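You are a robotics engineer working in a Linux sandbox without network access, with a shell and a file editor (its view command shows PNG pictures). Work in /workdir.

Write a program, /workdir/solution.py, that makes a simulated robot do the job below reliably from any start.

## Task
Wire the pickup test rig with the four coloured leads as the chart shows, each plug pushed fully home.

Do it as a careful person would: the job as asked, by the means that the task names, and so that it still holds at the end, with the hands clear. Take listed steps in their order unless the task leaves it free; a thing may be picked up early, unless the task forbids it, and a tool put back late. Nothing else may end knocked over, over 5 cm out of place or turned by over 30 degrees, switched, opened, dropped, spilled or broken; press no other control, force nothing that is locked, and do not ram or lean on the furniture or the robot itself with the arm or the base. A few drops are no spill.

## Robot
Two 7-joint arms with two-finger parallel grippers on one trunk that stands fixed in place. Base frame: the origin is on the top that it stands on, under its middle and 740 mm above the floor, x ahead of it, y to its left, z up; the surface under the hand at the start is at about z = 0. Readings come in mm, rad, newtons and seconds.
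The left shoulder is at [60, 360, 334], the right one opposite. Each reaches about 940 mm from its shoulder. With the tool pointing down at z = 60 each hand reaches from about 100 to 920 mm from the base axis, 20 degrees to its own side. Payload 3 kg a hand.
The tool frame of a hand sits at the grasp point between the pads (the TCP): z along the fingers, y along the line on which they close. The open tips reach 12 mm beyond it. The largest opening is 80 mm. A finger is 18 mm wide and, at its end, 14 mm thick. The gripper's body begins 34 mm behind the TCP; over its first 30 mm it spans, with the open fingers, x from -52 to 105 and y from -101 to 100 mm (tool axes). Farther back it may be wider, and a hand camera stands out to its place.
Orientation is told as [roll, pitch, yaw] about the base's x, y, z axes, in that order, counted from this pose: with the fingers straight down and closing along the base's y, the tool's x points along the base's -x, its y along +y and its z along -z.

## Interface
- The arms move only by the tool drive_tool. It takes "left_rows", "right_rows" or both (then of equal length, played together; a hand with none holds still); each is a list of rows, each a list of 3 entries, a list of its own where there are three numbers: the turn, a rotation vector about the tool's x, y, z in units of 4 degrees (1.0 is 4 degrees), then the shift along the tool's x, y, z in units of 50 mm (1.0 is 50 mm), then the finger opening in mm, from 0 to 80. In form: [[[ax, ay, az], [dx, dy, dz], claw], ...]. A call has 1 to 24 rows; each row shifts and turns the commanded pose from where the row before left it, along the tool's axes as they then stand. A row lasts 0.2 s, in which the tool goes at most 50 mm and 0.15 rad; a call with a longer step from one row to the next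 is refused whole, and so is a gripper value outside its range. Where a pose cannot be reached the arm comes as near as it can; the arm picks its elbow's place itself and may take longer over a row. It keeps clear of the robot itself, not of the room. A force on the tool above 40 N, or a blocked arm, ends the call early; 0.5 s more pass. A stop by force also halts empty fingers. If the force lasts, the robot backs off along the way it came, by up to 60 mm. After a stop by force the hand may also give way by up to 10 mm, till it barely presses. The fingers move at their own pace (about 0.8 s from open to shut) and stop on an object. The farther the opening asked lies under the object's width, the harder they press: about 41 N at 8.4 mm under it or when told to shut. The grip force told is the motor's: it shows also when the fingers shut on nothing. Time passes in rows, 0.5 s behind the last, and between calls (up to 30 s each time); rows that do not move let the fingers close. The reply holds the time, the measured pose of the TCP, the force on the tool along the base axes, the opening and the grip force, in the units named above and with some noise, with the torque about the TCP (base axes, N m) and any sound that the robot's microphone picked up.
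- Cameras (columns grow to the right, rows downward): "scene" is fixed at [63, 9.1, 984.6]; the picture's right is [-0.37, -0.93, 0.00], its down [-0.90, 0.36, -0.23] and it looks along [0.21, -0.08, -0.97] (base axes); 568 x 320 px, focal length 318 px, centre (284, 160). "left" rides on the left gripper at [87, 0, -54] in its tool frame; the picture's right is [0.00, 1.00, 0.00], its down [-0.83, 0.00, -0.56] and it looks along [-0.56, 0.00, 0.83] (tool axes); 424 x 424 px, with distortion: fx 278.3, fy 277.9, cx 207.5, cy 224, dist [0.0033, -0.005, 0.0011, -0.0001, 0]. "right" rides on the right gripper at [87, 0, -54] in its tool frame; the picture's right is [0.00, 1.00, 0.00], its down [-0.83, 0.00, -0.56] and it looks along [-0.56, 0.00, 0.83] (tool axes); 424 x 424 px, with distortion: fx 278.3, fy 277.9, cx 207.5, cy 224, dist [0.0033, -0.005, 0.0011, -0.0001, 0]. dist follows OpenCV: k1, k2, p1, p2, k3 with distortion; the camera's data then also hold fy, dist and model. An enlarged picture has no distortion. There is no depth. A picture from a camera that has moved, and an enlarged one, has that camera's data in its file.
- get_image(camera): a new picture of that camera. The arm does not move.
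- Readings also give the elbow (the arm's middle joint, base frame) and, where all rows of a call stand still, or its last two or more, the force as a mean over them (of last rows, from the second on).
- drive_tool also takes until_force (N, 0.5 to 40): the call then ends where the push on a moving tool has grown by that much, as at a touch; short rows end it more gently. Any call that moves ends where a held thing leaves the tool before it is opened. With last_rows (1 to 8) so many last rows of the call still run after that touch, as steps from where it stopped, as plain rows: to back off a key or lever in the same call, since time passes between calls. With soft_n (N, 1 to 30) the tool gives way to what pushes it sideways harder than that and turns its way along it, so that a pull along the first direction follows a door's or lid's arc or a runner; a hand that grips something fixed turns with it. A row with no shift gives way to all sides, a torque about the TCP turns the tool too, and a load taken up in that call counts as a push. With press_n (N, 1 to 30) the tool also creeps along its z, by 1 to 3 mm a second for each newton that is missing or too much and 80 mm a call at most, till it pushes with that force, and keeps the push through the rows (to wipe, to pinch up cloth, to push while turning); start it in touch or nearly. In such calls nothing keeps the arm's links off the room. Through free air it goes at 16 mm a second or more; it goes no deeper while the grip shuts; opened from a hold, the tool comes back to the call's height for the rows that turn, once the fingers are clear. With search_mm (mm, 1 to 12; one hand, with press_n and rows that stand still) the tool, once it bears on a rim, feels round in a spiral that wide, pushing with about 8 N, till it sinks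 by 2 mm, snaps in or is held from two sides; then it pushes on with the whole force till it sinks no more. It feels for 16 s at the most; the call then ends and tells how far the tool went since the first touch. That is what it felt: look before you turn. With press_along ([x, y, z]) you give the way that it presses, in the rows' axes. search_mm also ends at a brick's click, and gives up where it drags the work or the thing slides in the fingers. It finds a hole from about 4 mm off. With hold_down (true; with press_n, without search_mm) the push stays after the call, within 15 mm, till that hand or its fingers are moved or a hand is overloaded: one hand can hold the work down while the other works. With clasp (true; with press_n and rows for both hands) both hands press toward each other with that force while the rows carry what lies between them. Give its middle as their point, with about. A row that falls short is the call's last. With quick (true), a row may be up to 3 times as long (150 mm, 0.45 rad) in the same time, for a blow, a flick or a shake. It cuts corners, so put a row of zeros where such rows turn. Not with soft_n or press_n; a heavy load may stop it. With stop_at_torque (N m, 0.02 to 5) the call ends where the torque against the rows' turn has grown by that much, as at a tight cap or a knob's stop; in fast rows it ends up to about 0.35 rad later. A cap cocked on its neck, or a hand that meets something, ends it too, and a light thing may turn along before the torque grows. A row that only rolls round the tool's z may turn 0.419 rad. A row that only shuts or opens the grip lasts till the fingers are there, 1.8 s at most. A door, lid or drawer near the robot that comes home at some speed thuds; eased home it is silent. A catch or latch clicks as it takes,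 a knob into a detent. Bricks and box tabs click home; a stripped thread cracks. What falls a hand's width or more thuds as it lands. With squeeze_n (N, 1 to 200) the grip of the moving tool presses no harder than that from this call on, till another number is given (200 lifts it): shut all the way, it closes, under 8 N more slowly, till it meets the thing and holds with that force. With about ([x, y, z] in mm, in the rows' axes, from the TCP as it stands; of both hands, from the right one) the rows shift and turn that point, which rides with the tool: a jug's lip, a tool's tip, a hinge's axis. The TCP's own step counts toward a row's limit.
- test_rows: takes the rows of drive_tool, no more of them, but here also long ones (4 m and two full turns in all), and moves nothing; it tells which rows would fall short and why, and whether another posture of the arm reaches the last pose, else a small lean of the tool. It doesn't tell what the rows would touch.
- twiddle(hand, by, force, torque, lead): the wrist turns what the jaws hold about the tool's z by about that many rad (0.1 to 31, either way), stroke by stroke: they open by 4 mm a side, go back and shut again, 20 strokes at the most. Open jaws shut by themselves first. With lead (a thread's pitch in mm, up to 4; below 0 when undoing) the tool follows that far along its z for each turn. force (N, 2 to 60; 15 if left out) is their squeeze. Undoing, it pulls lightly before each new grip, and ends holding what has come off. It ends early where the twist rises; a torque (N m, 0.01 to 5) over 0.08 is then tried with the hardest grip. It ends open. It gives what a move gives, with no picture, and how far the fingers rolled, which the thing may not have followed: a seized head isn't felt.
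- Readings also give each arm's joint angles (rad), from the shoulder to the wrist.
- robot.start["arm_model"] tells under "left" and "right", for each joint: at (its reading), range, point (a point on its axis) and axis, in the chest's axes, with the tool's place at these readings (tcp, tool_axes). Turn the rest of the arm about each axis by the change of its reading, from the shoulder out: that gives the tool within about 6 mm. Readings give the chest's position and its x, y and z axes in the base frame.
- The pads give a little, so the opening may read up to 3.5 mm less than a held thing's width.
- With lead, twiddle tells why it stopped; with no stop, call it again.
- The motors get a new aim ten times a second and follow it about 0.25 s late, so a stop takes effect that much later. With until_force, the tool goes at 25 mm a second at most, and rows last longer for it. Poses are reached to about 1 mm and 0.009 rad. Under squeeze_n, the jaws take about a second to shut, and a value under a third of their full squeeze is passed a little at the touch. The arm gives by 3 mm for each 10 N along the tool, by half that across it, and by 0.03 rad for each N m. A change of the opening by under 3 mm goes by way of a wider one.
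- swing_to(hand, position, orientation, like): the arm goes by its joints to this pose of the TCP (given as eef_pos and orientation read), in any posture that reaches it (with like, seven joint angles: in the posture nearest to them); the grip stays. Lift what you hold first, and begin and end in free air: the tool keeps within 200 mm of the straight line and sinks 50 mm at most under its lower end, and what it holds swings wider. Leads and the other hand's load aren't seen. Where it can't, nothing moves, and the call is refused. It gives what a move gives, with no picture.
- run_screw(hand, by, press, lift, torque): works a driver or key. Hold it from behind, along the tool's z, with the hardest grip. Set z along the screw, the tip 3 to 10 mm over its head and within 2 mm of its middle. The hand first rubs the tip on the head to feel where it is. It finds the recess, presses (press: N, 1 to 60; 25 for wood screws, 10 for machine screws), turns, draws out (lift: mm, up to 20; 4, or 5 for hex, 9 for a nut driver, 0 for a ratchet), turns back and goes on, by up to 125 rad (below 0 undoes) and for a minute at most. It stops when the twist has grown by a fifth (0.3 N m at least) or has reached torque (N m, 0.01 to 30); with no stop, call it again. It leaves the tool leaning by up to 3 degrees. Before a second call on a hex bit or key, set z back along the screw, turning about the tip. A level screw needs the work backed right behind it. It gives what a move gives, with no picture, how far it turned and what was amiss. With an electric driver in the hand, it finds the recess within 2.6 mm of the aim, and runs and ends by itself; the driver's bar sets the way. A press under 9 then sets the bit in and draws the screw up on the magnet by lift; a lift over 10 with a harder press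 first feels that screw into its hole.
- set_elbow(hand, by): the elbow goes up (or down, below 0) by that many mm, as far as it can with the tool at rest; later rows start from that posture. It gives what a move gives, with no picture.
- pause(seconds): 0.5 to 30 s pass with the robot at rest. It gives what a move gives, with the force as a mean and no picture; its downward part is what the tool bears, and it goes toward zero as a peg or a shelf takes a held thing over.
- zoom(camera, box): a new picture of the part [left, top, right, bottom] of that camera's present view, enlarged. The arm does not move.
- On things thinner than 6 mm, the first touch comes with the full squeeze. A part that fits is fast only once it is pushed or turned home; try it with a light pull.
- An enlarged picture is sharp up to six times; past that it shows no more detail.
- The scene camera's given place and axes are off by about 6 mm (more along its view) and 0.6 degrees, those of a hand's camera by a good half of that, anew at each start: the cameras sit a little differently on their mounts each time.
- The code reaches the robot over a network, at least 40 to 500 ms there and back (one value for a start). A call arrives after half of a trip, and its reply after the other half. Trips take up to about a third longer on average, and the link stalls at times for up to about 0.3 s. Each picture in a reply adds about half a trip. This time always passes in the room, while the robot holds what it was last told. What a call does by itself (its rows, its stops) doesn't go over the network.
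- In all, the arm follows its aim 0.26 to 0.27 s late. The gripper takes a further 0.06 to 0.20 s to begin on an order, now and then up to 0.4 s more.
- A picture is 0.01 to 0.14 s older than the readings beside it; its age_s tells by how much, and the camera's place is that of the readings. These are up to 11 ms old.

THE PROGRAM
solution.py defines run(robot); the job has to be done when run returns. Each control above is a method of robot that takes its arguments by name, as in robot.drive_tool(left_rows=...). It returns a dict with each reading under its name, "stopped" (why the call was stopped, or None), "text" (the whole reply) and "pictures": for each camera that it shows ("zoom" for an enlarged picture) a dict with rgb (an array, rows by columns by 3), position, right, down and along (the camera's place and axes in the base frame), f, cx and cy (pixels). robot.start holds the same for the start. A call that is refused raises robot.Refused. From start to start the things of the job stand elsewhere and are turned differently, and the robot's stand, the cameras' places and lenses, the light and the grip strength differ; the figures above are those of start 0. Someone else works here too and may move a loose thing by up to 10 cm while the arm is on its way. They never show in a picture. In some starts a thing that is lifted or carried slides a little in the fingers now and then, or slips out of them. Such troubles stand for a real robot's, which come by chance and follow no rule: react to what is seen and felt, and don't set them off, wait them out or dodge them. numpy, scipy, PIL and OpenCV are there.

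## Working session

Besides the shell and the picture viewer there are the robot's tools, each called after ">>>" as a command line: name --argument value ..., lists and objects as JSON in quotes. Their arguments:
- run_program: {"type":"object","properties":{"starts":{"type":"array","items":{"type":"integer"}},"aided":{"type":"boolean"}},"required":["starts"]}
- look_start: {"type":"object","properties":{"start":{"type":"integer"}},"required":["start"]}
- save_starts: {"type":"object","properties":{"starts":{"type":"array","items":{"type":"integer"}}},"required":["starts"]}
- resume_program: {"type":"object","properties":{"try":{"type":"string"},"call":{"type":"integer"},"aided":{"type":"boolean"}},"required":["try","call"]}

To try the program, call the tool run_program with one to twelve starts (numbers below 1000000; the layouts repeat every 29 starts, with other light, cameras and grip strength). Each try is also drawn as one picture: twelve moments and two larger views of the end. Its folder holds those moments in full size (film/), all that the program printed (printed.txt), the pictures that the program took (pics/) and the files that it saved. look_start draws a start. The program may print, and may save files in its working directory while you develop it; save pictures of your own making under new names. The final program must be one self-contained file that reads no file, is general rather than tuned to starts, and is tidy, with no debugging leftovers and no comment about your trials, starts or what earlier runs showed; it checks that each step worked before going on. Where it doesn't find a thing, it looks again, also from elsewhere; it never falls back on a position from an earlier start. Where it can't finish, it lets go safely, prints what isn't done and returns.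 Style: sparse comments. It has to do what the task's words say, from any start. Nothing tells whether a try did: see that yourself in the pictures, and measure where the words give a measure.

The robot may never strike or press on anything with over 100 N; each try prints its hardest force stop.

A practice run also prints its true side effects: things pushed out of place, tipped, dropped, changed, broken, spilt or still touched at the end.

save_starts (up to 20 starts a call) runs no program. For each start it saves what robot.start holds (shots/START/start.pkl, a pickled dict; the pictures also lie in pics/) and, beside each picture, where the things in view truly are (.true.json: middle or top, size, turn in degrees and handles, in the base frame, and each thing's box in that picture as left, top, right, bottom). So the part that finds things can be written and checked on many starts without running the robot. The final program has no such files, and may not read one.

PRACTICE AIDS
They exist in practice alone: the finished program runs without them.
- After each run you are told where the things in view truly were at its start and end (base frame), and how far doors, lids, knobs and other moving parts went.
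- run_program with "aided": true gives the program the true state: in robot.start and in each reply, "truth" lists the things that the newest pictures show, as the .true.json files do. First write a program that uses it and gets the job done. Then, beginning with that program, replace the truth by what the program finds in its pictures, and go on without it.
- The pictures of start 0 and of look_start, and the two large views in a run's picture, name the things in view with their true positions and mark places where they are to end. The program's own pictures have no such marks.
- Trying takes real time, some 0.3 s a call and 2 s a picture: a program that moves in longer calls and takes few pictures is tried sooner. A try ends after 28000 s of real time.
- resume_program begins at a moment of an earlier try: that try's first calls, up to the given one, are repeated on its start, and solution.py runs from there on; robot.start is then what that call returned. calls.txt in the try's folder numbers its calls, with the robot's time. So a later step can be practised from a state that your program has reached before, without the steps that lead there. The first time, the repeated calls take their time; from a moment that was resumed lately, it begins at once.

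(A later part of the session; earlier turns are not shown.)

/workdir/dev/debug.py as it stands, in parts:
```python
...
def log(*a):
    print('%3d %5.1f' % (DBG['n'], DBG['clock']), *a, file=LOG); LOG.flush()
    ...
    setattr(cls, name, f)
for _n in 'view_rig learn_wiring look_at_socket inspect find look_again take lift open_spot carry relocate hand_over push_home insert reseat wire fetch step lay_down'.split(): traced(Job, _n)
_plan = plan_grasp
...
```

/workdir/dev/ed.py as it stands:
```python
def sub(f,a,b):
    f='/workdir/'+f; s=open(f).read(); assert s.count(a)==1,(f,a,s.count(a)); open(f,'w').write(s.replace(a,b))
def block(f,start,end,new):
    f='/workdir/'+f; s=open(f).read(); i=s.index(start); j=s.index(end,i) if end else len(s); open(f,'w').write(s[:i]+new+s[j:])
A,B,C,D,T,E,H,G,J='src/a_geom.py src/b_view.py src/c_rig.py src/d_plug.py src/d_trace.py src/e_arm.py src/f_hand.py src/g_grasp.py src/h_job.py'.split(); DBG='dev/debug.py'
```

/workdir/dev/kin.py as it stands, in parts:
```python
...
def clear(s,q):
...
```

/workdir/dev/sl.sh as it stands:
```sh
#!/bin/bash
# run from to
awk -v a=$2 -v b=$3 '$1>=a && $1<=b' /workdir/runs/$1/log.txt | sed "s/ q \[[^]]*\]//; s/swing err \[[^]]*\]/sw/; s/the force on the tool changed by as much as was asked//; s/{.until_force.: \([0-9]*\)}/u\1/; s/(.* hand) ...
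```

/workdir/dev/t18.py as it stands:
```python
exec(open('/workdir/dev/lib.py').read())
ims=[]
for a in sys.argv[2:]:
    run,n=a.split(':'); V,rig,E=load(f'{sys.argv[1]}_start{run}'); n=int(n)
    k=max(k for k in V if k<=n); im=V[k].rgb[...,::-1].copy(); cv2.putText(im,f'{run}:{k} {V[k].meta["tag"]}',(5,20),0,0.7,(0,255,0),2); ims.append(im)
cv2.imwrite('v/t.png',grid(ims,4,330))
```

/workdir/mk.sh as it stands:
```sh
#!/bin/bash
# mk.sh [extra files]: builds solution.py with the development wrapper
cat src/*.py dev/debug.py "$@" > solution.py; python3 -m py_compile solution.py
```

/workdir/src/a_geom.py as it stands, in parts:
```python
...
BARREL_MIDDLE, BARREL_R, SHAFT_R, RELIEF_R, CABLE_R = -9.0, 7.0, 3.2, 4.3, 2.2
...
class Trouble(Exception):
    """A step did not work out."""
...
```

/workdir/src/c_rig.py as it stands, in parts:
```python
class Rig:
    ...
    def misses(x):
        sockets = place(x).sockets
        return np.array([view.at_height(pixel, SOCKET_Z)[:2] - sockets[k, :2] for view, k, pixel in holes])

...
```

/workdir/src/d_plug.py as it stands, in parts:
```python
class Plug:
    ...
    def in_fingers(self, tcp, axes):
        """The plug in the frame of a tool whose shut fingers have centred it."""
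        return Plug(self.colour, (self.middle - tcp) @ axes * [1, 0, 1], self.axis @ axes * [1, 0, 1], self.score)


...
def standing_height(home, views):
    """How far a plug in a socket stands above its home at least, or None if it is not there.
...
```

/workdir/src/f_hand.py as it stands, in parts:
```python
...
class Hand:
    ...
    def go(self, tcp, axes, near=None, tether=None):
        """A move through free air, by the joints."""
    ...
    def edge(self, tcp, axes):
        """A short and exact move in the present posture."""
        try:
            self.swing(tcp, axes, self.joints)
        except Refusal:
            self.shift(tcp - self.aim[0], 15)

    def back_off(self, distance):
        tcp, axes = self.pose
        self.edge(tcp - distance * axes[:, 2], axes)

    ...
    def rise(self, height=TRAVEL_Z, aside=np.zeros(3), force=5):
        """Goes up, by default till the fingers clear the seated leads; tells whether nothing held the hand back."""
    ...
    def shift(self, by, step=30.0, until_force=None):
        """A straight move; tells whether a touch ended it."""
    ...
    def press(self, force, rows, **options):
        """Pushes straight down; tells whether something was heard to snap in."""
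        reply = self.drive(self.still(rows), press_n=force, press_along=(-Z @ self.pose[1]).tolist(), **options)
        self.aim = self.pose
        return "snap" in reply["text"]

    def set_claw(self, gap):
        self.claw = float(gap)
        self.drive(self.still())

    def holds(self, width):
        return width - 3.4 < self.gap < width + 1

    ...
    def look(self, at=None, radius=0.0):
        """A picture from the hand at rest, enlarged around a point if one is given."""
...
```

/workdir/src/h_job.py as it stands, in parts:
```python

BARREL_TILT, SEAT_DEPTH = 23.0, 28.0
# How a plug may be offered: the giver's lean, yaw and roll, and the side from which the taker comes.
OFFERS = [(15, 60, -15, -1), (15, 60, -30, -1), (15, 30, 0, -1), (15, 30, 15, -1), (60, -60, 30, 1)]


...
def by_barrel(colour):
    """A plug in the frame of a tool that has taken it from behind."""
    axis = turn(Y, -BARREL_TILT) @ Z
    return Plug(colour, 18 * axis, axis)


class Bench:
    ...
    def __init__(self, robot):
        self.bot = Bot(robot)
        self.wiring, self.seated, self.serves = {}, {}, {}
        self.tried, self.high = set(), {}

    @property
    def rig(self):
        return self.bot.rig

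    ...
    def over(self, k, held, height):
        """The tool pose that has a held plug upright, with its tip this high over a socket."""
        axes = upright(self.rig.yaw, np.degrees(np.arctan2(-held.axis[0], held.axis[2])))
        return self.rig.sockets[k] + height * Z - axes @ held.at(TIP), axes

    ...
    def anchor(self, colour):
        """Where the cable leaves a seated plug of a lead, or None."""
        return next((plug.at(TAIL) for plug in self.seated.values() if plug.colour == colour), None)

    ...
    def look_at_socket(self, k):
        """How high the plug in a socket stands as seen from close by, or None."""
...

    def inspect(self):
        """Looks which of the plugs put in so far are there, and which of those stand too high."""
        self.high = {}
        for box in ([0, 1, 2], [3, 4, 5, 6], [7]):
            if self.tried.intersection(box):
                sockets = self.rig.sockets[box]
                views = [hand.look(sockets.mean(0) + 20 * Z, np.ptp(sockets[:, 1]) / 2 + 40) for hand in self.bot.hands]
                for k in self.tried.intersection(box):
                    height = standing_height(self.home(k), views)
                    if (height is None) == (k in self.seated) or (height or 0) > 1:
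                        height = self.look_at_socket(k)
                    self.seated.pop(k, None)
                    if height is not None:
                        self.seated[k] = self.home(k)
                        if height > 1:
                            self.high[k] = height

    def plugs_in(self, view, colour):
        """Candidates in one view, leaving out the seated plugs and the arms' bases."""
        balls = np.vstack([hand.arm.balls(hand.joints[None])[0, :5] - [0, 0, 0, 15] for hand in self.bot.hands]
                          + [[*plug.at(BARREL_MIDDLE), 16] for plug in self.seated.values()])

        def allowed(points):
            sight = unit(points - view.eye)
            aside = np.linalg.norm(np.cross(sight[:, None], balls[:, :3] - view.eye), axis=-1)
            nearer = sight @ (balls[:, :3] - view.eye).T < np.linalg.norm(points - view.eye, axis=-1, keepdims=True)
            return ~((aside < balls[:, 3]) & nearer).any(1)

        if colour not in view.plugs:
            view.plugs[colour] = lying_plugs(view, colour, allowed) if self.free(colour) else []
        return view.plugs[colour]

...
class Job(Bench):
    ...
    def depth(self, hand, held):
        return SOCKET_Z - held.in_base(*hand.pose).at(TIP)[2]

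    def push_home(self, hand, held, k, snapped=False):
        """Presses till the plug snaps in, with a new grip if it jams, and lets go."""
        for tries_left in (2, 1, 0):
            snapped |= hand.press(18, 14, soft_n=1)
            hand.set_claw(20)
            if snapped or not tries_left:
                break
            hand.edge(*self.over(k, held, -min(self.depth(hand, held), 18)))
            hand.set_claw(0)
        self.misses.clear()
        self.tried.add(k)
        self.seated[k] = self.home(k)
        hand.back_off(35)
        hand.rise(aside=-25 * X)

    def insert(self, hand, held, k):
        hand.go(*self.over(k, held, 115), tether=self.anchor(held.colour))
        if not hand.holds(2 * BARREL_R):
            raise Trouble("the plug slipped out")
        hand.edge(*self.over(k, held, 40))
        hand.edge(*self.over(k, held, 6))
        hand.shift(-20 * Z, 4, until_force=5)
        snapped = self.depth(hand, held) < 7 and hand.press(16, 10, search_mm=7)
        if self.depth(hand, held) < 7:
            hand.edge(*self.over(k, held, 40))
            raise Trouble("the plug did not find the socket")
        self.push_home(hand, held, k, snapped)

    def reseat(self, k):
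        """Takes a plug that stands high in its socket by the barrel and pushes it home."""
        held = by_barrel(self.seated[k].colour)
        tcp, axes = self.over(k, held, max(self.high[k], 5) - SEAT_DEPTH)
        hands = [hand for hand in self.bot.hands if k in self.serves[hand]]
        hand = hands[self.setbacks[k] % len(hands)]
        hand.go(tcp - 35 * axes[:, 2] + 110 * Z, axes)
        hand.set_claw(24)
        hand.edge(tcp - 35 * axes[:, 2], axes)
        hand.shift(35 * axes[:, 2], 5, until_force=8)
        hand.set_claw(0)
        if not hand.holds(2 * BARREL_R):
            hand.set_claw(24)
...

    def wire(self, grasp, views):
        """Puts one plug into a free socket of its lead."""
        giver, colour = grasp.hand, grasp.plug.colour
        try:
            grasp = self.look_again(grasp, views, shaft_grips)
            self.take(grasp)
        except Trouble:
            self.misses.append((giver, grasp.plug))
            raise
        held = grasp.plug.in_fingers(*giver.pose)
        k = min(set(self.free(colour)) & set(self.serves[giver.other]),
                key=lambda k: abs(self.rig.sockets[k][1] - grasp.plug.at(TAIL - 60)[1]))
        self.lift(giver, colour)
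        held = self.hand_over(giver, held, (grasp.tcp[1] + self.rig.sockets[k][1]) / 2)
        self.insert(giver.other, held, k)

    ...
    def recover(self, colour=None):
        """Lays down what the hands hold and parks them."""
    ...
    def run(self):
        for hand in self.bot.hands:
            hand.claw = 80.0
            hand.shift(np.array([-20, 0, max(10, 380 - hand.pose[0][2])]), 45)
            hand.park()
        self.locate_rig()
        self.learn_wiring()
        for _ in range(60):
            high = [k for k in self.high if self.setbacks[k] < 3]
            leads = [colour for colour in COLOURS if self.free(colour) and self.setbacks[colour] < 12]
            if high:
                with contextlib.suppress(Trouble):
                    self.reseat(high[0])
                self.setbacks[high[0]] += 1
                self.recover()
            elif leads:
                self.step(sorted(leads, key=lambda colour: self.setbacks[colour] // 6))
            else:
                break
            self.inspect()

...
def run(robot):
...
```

```bash
cd /workdir && cp -r src src_024 && python3 - <<'E'
exec(open('dev/ed.py').read())
sub(J,"""        self.wiring, self.seated, self.serves = {}, {}, {}
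        self.tried, self.high = set(), {}
""","""        self.wiring, self.seated, self.serves, self.high = {}, {}, {}, {}
        self.tolerance = {}
""")
block(J,"    def inspect(self):","    def plugs_in(",'''    def inspect(self):
        """Looks which of the plugs put in so far are there, and which of those stand too high."""
        self.high = {}
        for box in ([0, 1, 2], [3, 4, 5, 6], [7]):
            if self.tolerance.keys() & box:
                sockets = self.rig.sockets[box]
                views = [hand.look(sockets.mean(0) + 20 * Z, np.ptp(sockets[:, 1]) / 2 + 40) for hand in self.bot.hands]
                for k in self.tolerance.keys() & box:
                    height = standing_height(self.home(k), views)
                    if (height is None) == (k in self.seated) or (height or 0) > self.tolerance[k]:
                        height = self.look_at_socket(k)
                    self.seated.pop(k, None)
                    if height is not None:
                        self.seated[k] = self.home(k)
                        if height > self.tolerance[k]:
                            self.high[k] = height

''')
block(J,"    def push_home(self","    def wire(self",'''    def push_home(self, hand, held, k, snapped=False):
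        """Presses till the plug snaps in, with a new grip if it jams, and lets go."""
        for tries_left in (2, 1, 0):
            snapped |= hand.press(18, 14, soft_n=1)
            hand.set_claw(20)
            if snapped or not tries_left:
                break
            hand.edge(*self.over(k, held, -min(self.depth(hand, held), 18)))
            hand.set_claw(0)
        self.misses.clear()
        self.seated[k] = self.home(k)
        self.tolerance[k] = SNAPPED if snapped else PRESSED_AGAIN if self.tolerance[k] > UNHEARD else UNHEARD
        hand.back_off(35)
        hand.rise(aside=-25 * X)

    def plug_in(self, hand, held, k):
        self.tolerance[k] = UNHEARD
        hand.edge(*self.over(k, held, 6))
        hand.shift(-20 * Z, 4, until_force=5)
        snapped = self.depth(hand, held) < 7 and hand.press(16, 10, search_mm=7)
        if self.depth(hand, held) < 7:
            hand.edge(*self.over(k, held, 40))
            raise Trouble("the plug did not find the socket")
        self.push_home(hand, held, k, snapped)

    def insert(self, hand, held, k):
        hand.go(*self.over(k, held, 115), tether=self.anchor(held.colour))
        if not hand.holds(2 * BARREL_R):
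            raise Trouble("the plug slipped out")
        hand.edge(*self.over(k, held, 40))
        self.plug_in(hand, held, k)

    def rake(self, hand, k):
        """Draws out a plug whose barrel stands on a cable and pushes that cable away with its tip."""
        home = self.seated.pop(k)
        held = Plug(home.colour, home.middle + 2 * CABLE_R * Z, home.axis).in_fingers(*hand.pose)
        height = 1.0
        for way in ([17 if k < 3 else 28, 0, 0], [-28, 0, 0], [0, 14, 0], [0, -14, 0]):
            hand.edge(*self.over(k, held, height))
            height += 2 * hand.shift(self.rig.axes @ way, 6, until_force=5)
        return held

    def reseat(self, k):
        """Takes a plug that is not home by the barrel and pushes it in, if need be after clearing the socket."""
        held = by_barrel(self.seated[k].colour)
        tcp, axes = self.over(k, held, max(self.high[k], 5) - SEAT_DEPTH)
        hands = [hand for hand in self.bot.hands if k in self.serves[hand]]
        hand = hands[self.setbacks[k] % len(hands)]
        hand.go(tcp - 35 * axes[:, 2] + 110 * Z, axes)
        hand.set_claw(24)
        hand.edge(tcp - 35 * axes[:, 2], axes)
        hand.shift(35 * axes[:, 2], 5, until_force=8)
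        hand.set_claw(0)
        if not hand.holds(2 * BARREL_R):
            hand.set_claw(24)
            hand.back_off(35)
            raise Trouble("the seated plug could not be gripped")
        if self.high[k] > PRESSED_AGAIN:
            self.tolerance[k] = UNHEARD
        elif self.tolerance[k] == UNHEARD:
            return self.plug_in(hand, self.rake(hand, k), k)
        self.push_home(hand, held, k)

''')
sub(J,"""BARREL_TILT, SEAT_DEPTH = 23.0, 28.0
""","""BARREL_TILT, SEAT_DEPTH = 23.0, 28.0
# How high a plug may look in its socket: if no snap was heard, after the snap, and when a further press moved nothing.
UNHEARD, SNAPPED, PRESSED_AGAIN = -np.inf, 1.0, 6.0
""")
sub(J,"high = [k for k in self.high if self.setbacks[k] < 3]","high = [k for k in self.high if self.setbacks[k] < 6]")
sub(DBG,"push_home insert reseat","push_home insert plug_in rake reseat")
E
cat > dev/x2.py <<'E'
def main(job):
    Job.run(job)
    log('FORCED RAKE')
    for k in (2, 5):
        job.tolerance[k] = UNHEARD
    for _ in range(6):
        job.inspect()
        if not job.high: break
        k = list(job.high)[0]
        with contextlib.suppress(Trouble):
            job.reseat(k)
        job.setbacks[k] += 1
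        job.recover()
E
./mk.sh dev/x2.py
```

```text
(no output)
```

```bash
cd /workdir && dev/sl.sh 024_start4 145 170 170; echo; dev/sl.sh 024_start15 194 212 170; python3 dev/t18.py 024 4:166 4:170 15:192 15:193 15:194 15:208 15:209 15:214
```

```text
146 269.9 height white -193 -2.8 [51.0]
148 269.9 height white -290 -3.2 [51.0]
148 269.9 seated [1, 6, 7] {}
150 269.9 > find [yellow]
152 269.9 < find [[<yellow [356. 7.3 7. ] [-0.175 -0.985 0. ] 0.86> [v151 v152]]]
152 269.9 truth [([410.0, 90.0, 51.0], 0), ([356.0, 6.0, 7.0], 90)]
152 269.9 plan <yellow [356. 7.3 7. ] [-0.175 -0.985 0. ] 0.86> <G right [350.7 -15.5 16.6] (6.4, 0, 20.0, ([-8. , 0. , 55.9]), 6.3)> 0.4s
152 269.9 > wire [<G right [350.7 -15.5 16.6] (6.4, 0, 20.0, ([-8. , 0. , 55.9]), 6.3)>]
152 269.9 > look_again [<G right [350.7 -15.5 16.6] (6.4, 0, 20.0, ([-8. , 0. , 55.9]), 6.3)> <function shaft_grips at 0x7effc0b8b100>]
153 278.1 . r 0 sw [351.1 -15.6 204.8] F [ 0.4 -0.4 0.5] g 79.6
154 279.5 . r 1 [351.2 -15.8 204.8] F [-0.4 -0.3 -0.8] g 20.1
155 280.7 . r 0 sw [351.2 -15.3 121.5] F [ 0.1 -0.2 -1.2] g 20.1
156 280.7 plan <yellow [356.6 7.4 7. ] [-0.188 -0.982 0. ] 0.87> <G right [350.9 -15.4 16.6] (6.4, 0, 20.0, ([-8. , 0. , 55.1]), 6.9)> 0.3s
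156 280.7 < look_again <G right [350.9 -15.4 16.6] (6.4, 0, 20.0, ([-8. , 0. , 55.1]), 6.9)>
156 280.7 > take [<G right [350.9 -15.4 16.6] (6.4, 0, 20.0, ([-8. , 0. , 55.1]), 6.9)>]
157 283.7 . r 0 sw [351.4 -15.3 60.1] F [-0.5 0.9 0.8] g 20.1
158 286.6 . r 11 u4 [351.5 -15.4 16.9] F [0. 0.2 0.5] g 20.1
159 287.9 . r 1 [348.7 -14.8 16.3] F [-6.5 1.6 -0.7] g 6.4
159 287.9 > lift [right yellow]
160 290.0 . r 10 u5 [352.3 -15.8 45.5] F [ 0.1 0.4 -0.2] g 0.1 stopped in row 4 the held thing left the tool
161 294.0 . r 8 u5 [350.4 -15. 130.1] F [ 0.3 0.4 -0.3] g 0.1
162 297.7 . r 7 u5 [350.9 -15.4 205. ] F [ 0.3 0.5 -0.7] g 0.1
162 297.7 > hand_over [right <yellow [-22.8 0. 8.4] [ 0.998 -0. 0.057] 0.87> -83.1]
163 300.0 . r 0 sw [279.9 -49.8 235.1] F [ 0.1 0. -0.6] g 0.1
163 300.0 !! hand_over the plug slipped out
165 300.0 !! wire the plug slipped out
166 305.2 . r 0 sw [ 419.6 -329.7 499.6] F [ 0.7 -0.2 -0.1] g 0.1
167 306.9 . r 1 [ 419.7 -329.9 499.9] F [-0.4 1. 1.1] g 79.7
169 306.9 height yellow 90 -0.2 [51.0]

194 322.6 > relocate [<yellow [364. 44.5 7. ] [-0.276 -0.961 0. ] 0.79>]
194 322.6 plan <yellow [364. 44.5 7. ] [-0.276 -0.961 0. ] 0.79> None 0.0s
194 322.6 plan <yellow [364. 44.5 7. ] [-0.276 -0.961 0. ] 0.79> None 0.1s
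194 322.6 trace 222 [373.2 78.8 9.7] [330.6 234.4 95.6] [10. 21. 26. 38. 57. 73. 87. 95.]
194 322.6 plan <yellow [375.8 89.5 14.4] [-0.075 -0.997 -0. ] 0.00> <G right [370.5 195.1 65.2] (4.4, 132.0, 26.0, ([ 0. , 0. , 96.9]), 7.5)> 0.2s
194 322.6 > open_spot [<yellow [364. 44.5 7. ] [-0.276 -0.961 0. ] 0.79> <G right [370.5 195.1 65.2] (4.4, 132.0, 26.0, ([ 0. , 0. , 96.9]), 7.5)> v191]
194 322.6 plan <yellow [299.7 -25. 7. ] [-0.276 -0.961 0. ] 0.00> <G right [293.1 -48.1 13.4] (6.4, 0, 20.0, ([ 0., 0., 74.]), 1.5)> 0.1s
194 322.6 < open_spot [-64.3 -69.5 0. ]
194 322.6 > carry [<G right [370.5 195.1 65.2] (4.4, 132.0, 26.0, ([ 0. , 0. , 96.9]), 7.5)> <yellow [364. 44.5 7. ] [-0.276 -0.961 0. ] 0.79> [-64.3 -69.5 0. ]]
194 322.6 > take [<G right [370.5 195.1 65.2] (4.4, 132.0, 26.0, ([ 0. , 0. , 96.9]), 7.5)>]
195 337.0 . r 0 sw [370.7 195.4 204.6] F [0.3 0.4 0.2] g 80.1
196 338.4 . r 1 [370.8 195.3 204.9] F [ 0. -1.2 0.1] g 26.1
197 339.2 . r 0 sw [370.8 195.1 170.2] F [ 0.5 -0.2 -0.6] g 26.1
198 340.3 . r 0 sw [370.6 195.4 82.9] F [-0.1 0.2 -0.2] g 26.1
199 341.9 . r 5 u4 [369.9 195.3 64.1] F [ 0.6 -0.1 -0.5] g 26.1
200 343.1 . r 1 [369.9 195.4 64.2] F [ 0.5 0.5 -0.1] g 3.0
201 349.3 . r 12 u5 [370.9 195.1 205.4] F [-0.4 -0.6 -0.1] g 3.0
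202 353.7 . r 10 u5 [307. 126. 205.7] F [ 1. -0.2 -0.5] g 3.0
203 362.0 . r 24 u4 [306.1 126. 17.3] F [ 0.1 0.1 -0.1] g 3.0
204 363.0 . r 1 [306. 126.1 17.2] F [ 0. -0.1 -1.1] g 26.4
205 371.2 . r 16 u5 [306.5 126.5 206.4] F [-0.1 -0.6 -1.1] g 26.4
206 373.9 . r 0 sw [ 420.1 -330.3 499.8] F [ 0.4 -0.5 -0.5] g 26.4 heard: thud
207 375.3 . r 1 [ 420.1 -330.3 499.9] F [ 0.3 0.8 -0.6] g 80.1
209 375.3 height yellow 90 -2.2 [52.0]
211 375.3 height white -193 -0.3 [51.0]
```

View /workdir/v/t.png

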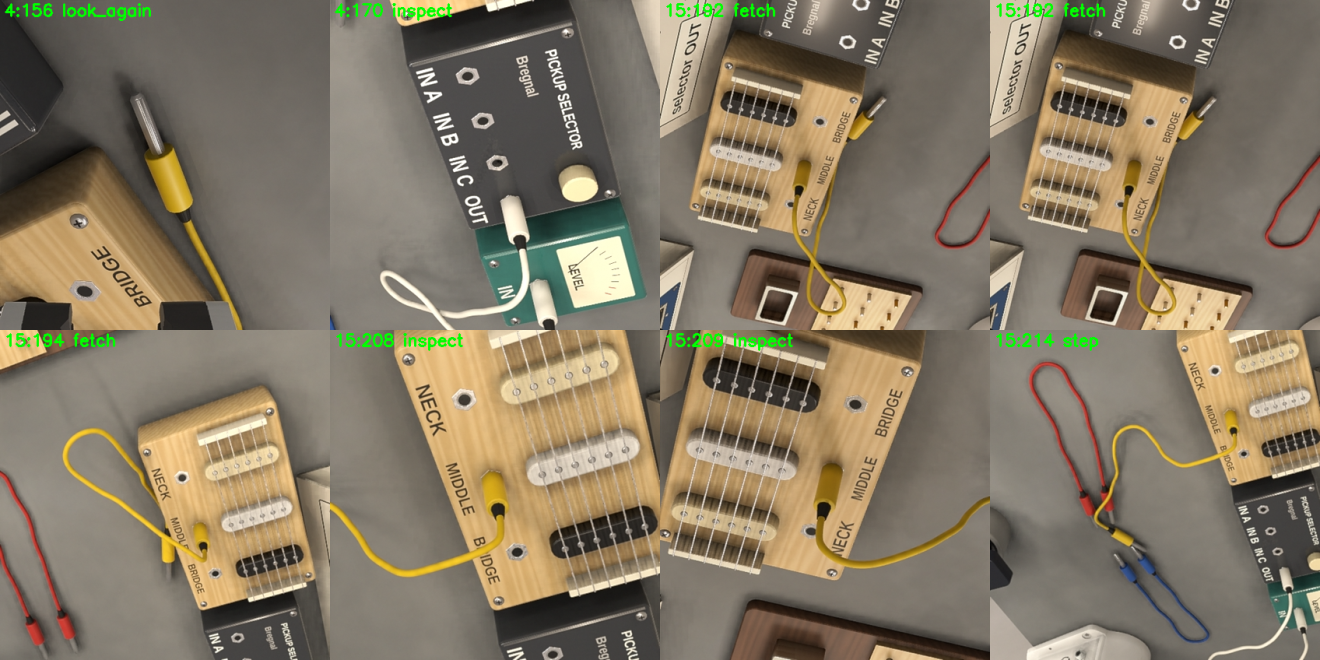

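>>> run_program --starts '[6,35,64,5,23,24,25,26,27,28]' --aided true

```text
start 6: the program ran to its end; ended at 821 s after 478 calls; force stops 0; side effects: none; picture: runs/026_start6/film.png
truly, at the start (base frame, mm): red patch lead middle [234.0, 66.0, 3.0]; red jack plug middle [205.0, -68.0, 7.0], turned -177.0 degrees; red jack plug middle [245.0, -71.0, 7.0], turned -27.0 degrees; yellow patch lead middle [320.0, 117.0, 3.0]; yellow jack plug middle [309.0, -19.0, 7.0], turned -169.0 degrees; yellow jack plug middle [349.0, -17.0, 7.0], turned -163.0 degrees; blue patch lead middle [238.0, -430.0, 3.0]; blue jack plug middle [229.0, -294.0, 7.0], turned -13.0 degrees; blue jack plug middle [269.0, -297.0, 7.0], turned -19.0 degrees; white patch lead middle [320.0, -344.0, 3.0]; white jack plug middle [304.0, -208.0, 7.0], turned -10.0 degrees; white jack plug middle [344.0, -209.0, 7.0], turned -10.0 degrees; wiring chart middle [621.0, -17.0, 133.0], turned -94.0 degrees
truly, at the end (base frame, mm): red patch lead middle [360.0, -20.0, 87.0]; red jack plug middle [410.0, -159.0, 51.0], turned 29.0 degrees; red jack plug middle [410.0, 100.0, 51.0], turned 87.0 degrees; yellow patch lead middle [348.0, -75.0, 60.0]; yellow jack plug middle [410.0, 40.0, 51.0], turned 94.0 degrees; yellow jack plug middle [268.0, -155.0, 7.0], turned 28.0 degrees; blue patch lead middle [345.0, -108.0, 106.0]; blue jack plug middle [410.0, -20.0, 51.0], turned 116.0 degrees; blue jack plug middle [410.0, -117.0, 51.0], turned 88.0 degrees; white patch lead middle [344.0, -309.0, 106.0]; white jack plug middle [410.0, -340.0, 51.0], turned 90.0 degrees; white jack plug middle [410.0, -243.0, 51.0], turned 68.0 degrees
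Not done: the yellow plug in selector IN C.
{'yellow': 1, 2: 1, 5: 1}

start 35: the program ran to its end; ended at 968 s after 514 calls; force stops 0; side effects: none; picture: runs/026_start35/film.png
truly, at the start (base frame, mm): red patch lead middle [234.0, 66.0, 3.0]; red jack plug middle [205.0, -68.0, 7.0], turned -177.0 degrees; red jack plug middle [245.0, -71.0, 7.0], turned -27.0 degrees; yellow patch lead middle [320.0, 117.0, 3.0]; yellow jack plug middle [309.0, -19.0, 7.0], turned -169.0 degrees; yellow jack plug middle [349.0, -17.0, 7.0], turned -163.0 degrees; blue patch lead middle [238.0, -430.0, 3.0]; blue jack plug middle [229.0, -294.0, 7.0], turned -13.0 degrees; blue jack plug middle [269.0, -297.0, 7.0], turned -19.0 degrees; white patch lead middle [320.0, -344.0, 3.0]; white jack plug middle [304.0, -208.0, 7.0], turned -10.0 degrees; white jack plug middle [344.0, -209.0, 7.0], turned -10.0 degrees; wiring chart middle [621.0, -17.0, 133.0], turned -94.0 degrees
truly, at the end (base frame, mm): red patch lead middle [360.0, -22.0, 86.0]; red jack plug middle [410.0, -159.0, 51.0], turned 17.0 degrees; red jack plug middle [410.0, 100.0, 51.0], turned 88.0 degrees; yellow patch lead middle [373.0, -76.0, 76.0]; yellow jack plug middle [410.0, 40.0, 51.0], turned 94.0 degrees; yellow jack plug middle [410.0, -201.0, 51.0], turned 153.0 degrees; blue patch lead middle [342.0, -103.0, 118.0]; blue jack plug middle [410.0, -20.0, 51.0], turned 115.0 degrees; blue jack plug middle [410.0, -117.0, 51.0], turned 87.0 degrees; white patch lead middle [345.0, -310.0, 98.0]; white jack plug middle [410.0, -340.0, 51.0], turned 90.0 degrees; white jack plug middle [410.0, -243.0, 51.0], turned 64.0 degrees
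All plugs are home.
{'yellow': 1, 'blue': 2, 2: 1, 5: 1}

start 64: the program ran to its end; ended at 940 s after 481 calls; force stops 0; side effects: none; picture: runs/026_start64/film.png
truly, at the start (base frame, mm): red patch lead middle [234.0, 66.0, 3.0]; red jack plug middle [205.0, -68.0, 7.0], turned -177.0 degrees; red jack plug middle [245.0, -71.0, 7.0], turned -27.0 degrees; yellow patch lead middle [320.0, 117.0, 3.0]; yellow jack plug middle [309.0, -19.0, 7.0], turned -169.0 degrees; yellow jack plug middle [349.0, -17.0, 7.0], turned -163.0 degrees; blue patch lead middle [238.0, -430.0, 3.0]; blue jack plug middle [229.0, -294.0, 7.0], turned -13.0 degrees; blue jack plug middle [269.0, -297.0, 7.0], turned -19.0 degrees; white patch lead middle [320.0, -344.0, 3.0]; white jack plug middle [304.0, -208.0, 7.0], turned -10.0 degrees; white jack plug middle [344.0, -209.0, 7.0], turned -10.0 degrees; wiring chart middle [621.0, -17.0, 133.0], turned -94.0 degrees
truly, at the end (base frame, mm): red patch lead middle [360.0, -22.0, 80.0]; red jack plug middle [410.0, -159.0, 51.0], turned 13.0 degrees; red jack plug middle [410.0, 100.0, 51.0], turned 93.0 degrees; yellow patch lead middle [330.0, -26.0, 40.0]; yellow jack plug middle [410.0, 40.0, 51.0], turned 91.0 degrees; yellow jack plug middle [327.0, -153.0, 7.0], turned 77.0 degrees; blue patch lead middle [343.0, -106.0, 113.0]; blue jack plug middle [410.0, -20.0, 51.0], turned 115.0 degrees; blue jack plug middle [410.0, -117.0, 51.0], turned 92.0 degrees; white patch lead middle [344.0, -310.0, 96.0]; white jack plug middle [410.0, -340.0, 51.0], turned 91.0 degrees; white jack plug middle [410.0, -243.0, 51.0], turned 81.0 degrees
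Not done: the yellow plug in selector IN C.
{'yellow': 1, 2: 1, 5: 1}

start 5: the program ran to its end; ended at 1091 s after 603 calls; force stops 0; side effects: none; picture: runs/026_start5/film.png
truly, at the start (base frame, mm): red patch lead middle [127.0, 74.0, 3.0]; red jack plug middle [175.0, -54.0, 7.0], turned -144.0 degrees; red jack plug middle [210.0, -35.0, 7.0], turned 6.0 degrees; yellow patch lead middle [326.0, 162.0, 3.0]; yellow jack plug middle [320.0, 25.0, 7.0], turned -167.0 degrees; yellow jack plug middle [360.0, 29.0, 7.0], turned -161.0 degrees; blue patch lead middle [299.0, -324.0, 5.0]; blue jack plug middle [207.0, -224.0, 7.0], turned -159.0 degrees; blue jack plug middle [234.0, -204.0, 7.0], turned -158.0 degrees; white patch lead middle [276.0, -254.0, 4.0]; white jack plug middle [301.0, -118.0, 7.0], turned 162.0 degrees; white jack plug middle [340.0, -134.0, 7.0], turned 162.0 degrees; wiring chart middle [620.0, -62.0, 133.0], turned -87.0 degrees
truly, at the end (base frame, mm): red patch lead middle [452.0, 4.0, 76.0]; red jack plug middle [410.0, 150.0, 51.0], turned -91.0 degrees; red jack plug middle [410.0, -109.0, 51.0], turned -105.0 degrees; yellow patch lead middle [387.0, -19.0, 102.0]; yellow jack plug middle [410.0, 90.0, 51.0], turned 86.0 degrees; yellow jack plug middle [440.0, -114.0, 52.0], turned 136.0 degrees; blue patch lead middle [375.0, -80.0, 105.0]; blue jack plug middle [410.0, -67.0, 51.0], turned -100.0 degrees; blue jack plug middle [410.0, 30.0, 51.0], turned -134.0 degrees; white patch lead middle [365.0, -223.0, 97.0]; white jack plug middle [410.0, -193.0, 51.0], turned 99.0 degrees; white jack plug middle [410.0, -290.0, 51.0], turned 97.0 degrees
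Not done: the yellow plug in selector IN C.
{'white': 1, 'yellow': 1, 'blue': 2, 2: 1, 5: 1}

start 23: the program ran to its end; ended at 763 s after 440 calls; force stops 0; side effects: none; picture: runs/026_start23/film.png
truly, at the start (base frame, mm): red patch lead middle [212.0, 94.0, 3.0]; red jack plug middle [173.0, -37.0, 7.0], turned 179.0 degrees; red jack plug middle [212.0, -43.0, 7.0], turned -31.0 degrees; yellow patch lead middle [329.0, 113.0, 3.0]; yellow jack plug middle [294.0, -16.0, 7.0], turned 170.0 degrees; yellow jack plug middle [333.0, -26.0, 7.0], turned 176.0 degrees; blue patch lead middle [242.0, -318.0, 3.0]; blue jack plug middle [210.0, -184.0, 7.0], turned -4.0 degrees; blue jack plug middle [250.0, -181.0, 7.0], turned -10.0 degrees; white patch lead middle [355.0, -338.0, 3.0]; white jack plug middle [302.0, -216.0, 7.0], turned 19.0 degrees; white jack plug middle [339.0, -201.0, 7.0], turned 18.0 degrees; wiring chart middle [612.0, -17.0, 133.0], turned -88.0 degrees; pickup cover middle [385.0, 355.0, 17.0], turned -90.0 degrees
truly, at the end (base frame, mm): red patch lead middle [362.0, 31.0, 82.0]; red jack plug middle [410.0, -109.0, 51.0], turned 9.0 degrees; red jack plug middle [410.0, 150.0, 51.0], turned 96.0 degrees; yellow patch lead middle [369.0, -19.0, 65.0]; yellow jack plug middle [410.0, -151.0, 51.0], turned 10.0 degrees; yellow jack plug middle [410.0, 90.0, 51.0], turned 86.0 degrees; blue patch lead middle [341.0, -41.0, 134.0]; blue jack plug middle [410.0, 30.0, 51.0], turned 80.0 degrees; blue jack plug middle [410.0, -67.0, 51.0], turned 87.0 degrees; white patch lead middle [348.0, -249.0, 142.0]; white jack plug middle [410.0, -193.0, 51.0], turned 153.0 degrees; white jack plug middle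 [410.0, -290.0, 51.0], turned 95.0 degrees
All plugs are home.
{2: 1, 5: 1}

start 24: the program ran to its end; ended at 865 s after 530 calls; force stops 0; side effects: none; picture: runs/026_start24/film.png
truly, at the start (base frame, mm): red patch lead middle [277.0, 89.0, 3.0]; red jack plug middle [202.0, -26.0, 7.0], turned 164.0 degrees; red jack plug middle [238.0, -42.0, 7.0], turned -53.0 degrees; yellow patch lead middle [342.0, 141.0, 4.0]; yellow jack plug middle [301.0, 14.0, 7.0], turned 169.0 degrees; yellow jack plug middle [340.0, 4.0, 7.0], turned 172.0 degrees; blue patch lead middle [263.0, -298.0, 3.0]; blue jack plug middle [203.0, -175.0, 7.0], turned 9.0 degrees; blue jack plug middle [241.0, -163.0, 7.0], turned 2.0 degrees; white patch lead middle [347.0, -357.0, 3.0]; white jack plug middle [319.0, -230.0, 7.0], turned 12.0 degrees; white jack plug middle [358.0, -220.0, 7.0], turned -22.0 degrees; wiring chart middle [597.0, -121.0, 133.0], turned -96.0 degrees; pickup cover middle [385.0, 355.0, 17.0], turned -90.0 degrees; pickup leaflet middle [593.0, 520.0, 133.0], turned -90.0 degrees
truly, at the end (base frame, mm): red patch lead middle [363.0, 30.0, 81.0]; red jack plug middle [410.0, -109.0, 51.0], turned 14.0 degrees; red jack plug middle [410.0, 150.0, 51.0], turned 91.0 degrees; yellow patch lead middle [366.0, -15.0, 67.0]; yellow jack plug middle [410.0, -151.0, 51.0], turned 27.0 degrees; yellow jack plug middle [410.0, 90.0, 51.0], turned 88.0 degrees; blue patch lead middle [351.0, -24.0, 141.0]; blue jack plug middle [410.0, -67.0, 51.0], turned 90.0 degrees; blue jack plug middle [410.0, 30.0, 51.0], turned -45.0 degrees; white patch lead middle [350.0, -256.0, 135.0]; white jack plug middle [410.0, -290.0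, 51.0], turned 88.0 degrees; white jack plug middle [410.0, -193.0, 51.0], turned 45.0 degrees
All plugs are home.
{'white': 2, 2: 1, 5: 1}

start 25: the program ran to its end; ended at 932 s after 513 calls; force stops 0; side effects: none; picture: runs/026_start25/film.png
truly, at the start (base frame, mm): red patch lead middle [161.0, 112.0, 3.0]; red jack plug middle [205.0, -17.0, 7.0], turned -146.0 degrees; red jack plug middle [240.0, 1.0, 7.0], turned 4.0 degrees; yellow patch lead middle [265.0, 109.0, 3.0]; yellow jack plug middle [307.0, -22.0, 7.0], turned -147.0 degrees; yellow jack plug middle [343.0, -4.0, 7.0], turned -141.0 degrees; blue patch lead middle [291.0, -286.0, 3.0]; blue jack plug middle [201.0, -183.0, 7.0], turned 22.0 degrees; blue jack plug middle [234.0, -161.0, 7.0], turned 13.0 degrees; white patch lead middle [334.0, -436.0, 3.0]; white jack plug middle [311.0, -301.0, 8.0], turned 113.0 degrees; white jack plug middle [351.0, -300.0, 7.0], turned 97.0 degrees; wiring chart middle [628.0, -55.0, 133.0], turned -93.0 degrees
truly, at the end (base frame, mm): red patch lead middle [360.0, -22.0, 76.0]; red jack plug middle [410.0, -159.0, 51.0], turned 13.0 degrees; red jack plug middle [410.0, 100.0, 51.0], turned 93.0 degrees; yellow patch lead middle [370.0, -81.0, 66.0]; yellow jack plug middle [410.0, 40.0, 51.0], turned 91.0 degrees; yellow jack plug middle [357.0, -205.0, 29.0], turned 102.0 degrees; blue patch lead middle [338.0, -53.0, 51.0]; blue jack plug middle [258.0, -16.0, 8.0], turned 19.0 degrees; blue jack plug middle [410.0, -117.0, 52.0], turned 88.0 degrees; white patch lead middle [351.0, -305.0, 145.0]; white jack plug middle [410.0, -340.0, 51.0], turned 81.0 degrees; white jack plug middle [410.0, -243.0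, 51.0], turned 55.0 degrees
Not done: the yellow plug in selector IN C, the blue plug in BRIDGE pickup.
{'yellow': 1, 2: 1, 5: 1}

start 26: the program ran to its end; ended at 1156 s after 621 calls; force stops 0; side effects: none; picture: runs/026_start26/film.png
truly, at the start (base frame, mm): red patch lead middle [257.0, 53.0, 3.0]; red jack plug middle [214.0, -77.0, 7.0], turned 177.0 degrees; red jack plug middle [253.0, -83.0, 7.0], turned -120.0 degrees; yellow patch lead middle [285.0, 107.0, 5.0]; yellow jack plug middle [338.0, -20.0, 7.0], turned -155.0 degrees; yellow jack plug middle [357.0, -6.0, 7.0], turned -156.0 degrees; blue patch lead middle [245.0, -342.0, 3.0]; blue jack plug middle [217.0, -207.0, 7.0], turned -5.0 degrees; blue jack plug middle [257.0, -205.0, 7.0], turned -11.0 degrees; white patch lead middle [337.0, -357.0, 3.0]; white jack plug middle [306.0, -224.0, 7.0], turned -3.0 degrees; white jack plug middle [346.0, -221.0, 7.0], turned -3.0 degrees; wiring chart middle [616.0, -95.0, 133.0], turned -95.0 degrees
truly, at the end (base frame, mm): red patch lead middle [360.0, -20.0, 59.0]; red jack plug middle [410.0, -159.0, 51.0], turned 36.0 degrees; red jack plug middle [410.0, 100.0, 51.0], turned 97.0 degrees; yellow patch lead middle [352.0, -49.0, 102.0]; yellow jack plug middle [410.0, 40.0, 51.0], turned 90.0 degrees; yellow jack plug middle [331.0, -143.0, 7.0], turned 127.0 degrees; blue patch lead middle [347.0, -104.0, 100.0]; blue jack plug middle [410.0, -20.0, 51.0], turned -172.0 degrees; blue jack plug middle [410.0, -117.0, 51.0], turned 87.0 degrees; white patch lead middle [342.0, -310.0, 106.0]; white jack plug middle [410.0, -340.0, 51.0], turned 91.0 degrees; white jack plug middle [410.0, -243.0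, 51.0], turned 43.0 degrees
Not done: the yellow plug in selector IN C.
{'white': 1, 'yellow': 3, 2: 1, 5: 1}

start 27: the program ran to its end; ended at 857 s after 471 calls; force stops 0; side effects: none; picture: runs/026_start27/film.png
truly, at the start (base frame, mm): red jack plug middle [192.0, -20.0, 7.0], turned -140.0 degrees; red jack plug middle [225.0, 2.0, 7.0], turned 10.0 degrees; yellow patch lead middle [318.0, 138.0, 3.0]; yellow jack plug middle [327.0, 1.0, 7.0], turned -161.0 degrees; yellow jack plug middle [366.0, 10.0, 7.0], turned -155.0 degrees; blue patch lead middle [271.0, -298.0, 3.0]; blue jack plug middle [188.0, -189.0, 7.0], turned 20.0 degrees; blue jack plug middle [223.0, -170.0, 7.0], turned 14.0 degrees; white patch lead middle [374.0, -375.0, 3.0]; white jack plug middle [307.0, -264.0, 7.0], turned 33.0 degrees; white jack plug middle [339.0, -240.0, 7.0], turned -12.0 degrees; wiring chart middle [609.0, -28.0, 133.0], turned -92.0 degrees
truly, at the end (base frame, mm): red patch lead middle [360.0, 31.0, 82.0]; red jack plug middle [410.0, -109.0, 51.0], turned -2.0 degrees; red jack plug middle [410.0, 150.0, 51.0], turned 92.0 degrees; yellow patch lead middle [349.0, -44.0, 56.0]; yellow jack plug middle [410.0, 90.0, 51.0], turned 95.0 degrees; yellow jack plug middle [270.0, -158.0, 8.0], turned 49.0 degrees; blue patch lead middle [354.0, -26.0, 143.0]; blue jack plug middle [410.0, -67.0, 51.0], turned 83.0 degrees; blue jack plug middle [410.0, 30.0, 51.0], turned -46.0 degrees; white patch lead middle [339.0, -234.0, 126.0]; white jack plug middle [410.0, -193.0, 51.0], turned 135.0 degrees; white jack plug middle [410.0, -290.0, 51.0], turned 89.0 degrees
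Not done: the yellow plug in selector IN C.
{'yellow': 1, 2: 1, 5: 1}

start 28: the program ran to its end; ended at 780 s after 434 calls; force stops 0; side effects: none; picture: runs/026_start28/film.png
truly, at the start (base frame, mm): red patch lead middle [239.0, 181.0, 3.0]; red jack plug middle [220.0, 46.0, 7.0], turned -173.0 degrees; red jack plug middle [259.0, 46.0, 7.0], turned -23.0 degrees; yellow patch lead middle [350.0, 133.0, 3.0]; yellow jack plug middle [303.0, 8.0, 7.0], turned 164.0 degrees; yellow jack plug middle [341.0, -6.0, 7.0], turned 171.0 degrees; blue patch lead middle [198.0, -187.0, 3.0]; blue jack plug middle [191.0, -50.0, 7.0], turned -14.0 degrees; blue jack plug middle [231.0, -54.0, 7.0], turned -20.0 degrees; white patch lead middle [275.0, -330.0, 3.0]; white jack plug middle [294.0, -194.0, 7.0], turned -24.0 degrees; white jack plug middle [332.0, -206.0, 7.0], turned -24.0 degrees; wiring chart middle [602.0, -140.0, 133.0], turned -96.0 degrees; pickup cover middle [385.0, 355.0, 17.0], turned -90.0 degrees
truly, at the end (base frame, mm): red patch lead middle [361.0, 28.0, 76.0]; red jack plug middle [410.0, -109.0, 51.0], turned 7.0 degrees; red jack plug middle [410.0, 150.0, 51.0], turned 88.0 degrees; yellow patch lead middle [334.0, 26.0, 47.0]; yellow jack plug middle [349.0, -114.0, 23.0], turned 4.0 degrees; yellow jack plug middle [410.0, 90.0, 51.0], turned 88.0 degrees; blue patch lead middle [346.0, -50.0, 102.0]; blue jack plug middle [410.0, 30.0, 51.0], turned 172.0 degrees; blue jack plug middle [410.0, -67.0, 51.0], turned 91.0 degrees; white patch lead middle [345.0, -259.0, 130.0]; white jack plug middle [410.0, -290.0, 51.0], turned 94.0 degrees; white jack plug middle [410.0, -193.0, 51.0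], turned 51.0 degrees
Not done: the yellow plug in selector IN C.
{2: 1, 5: 1}
```

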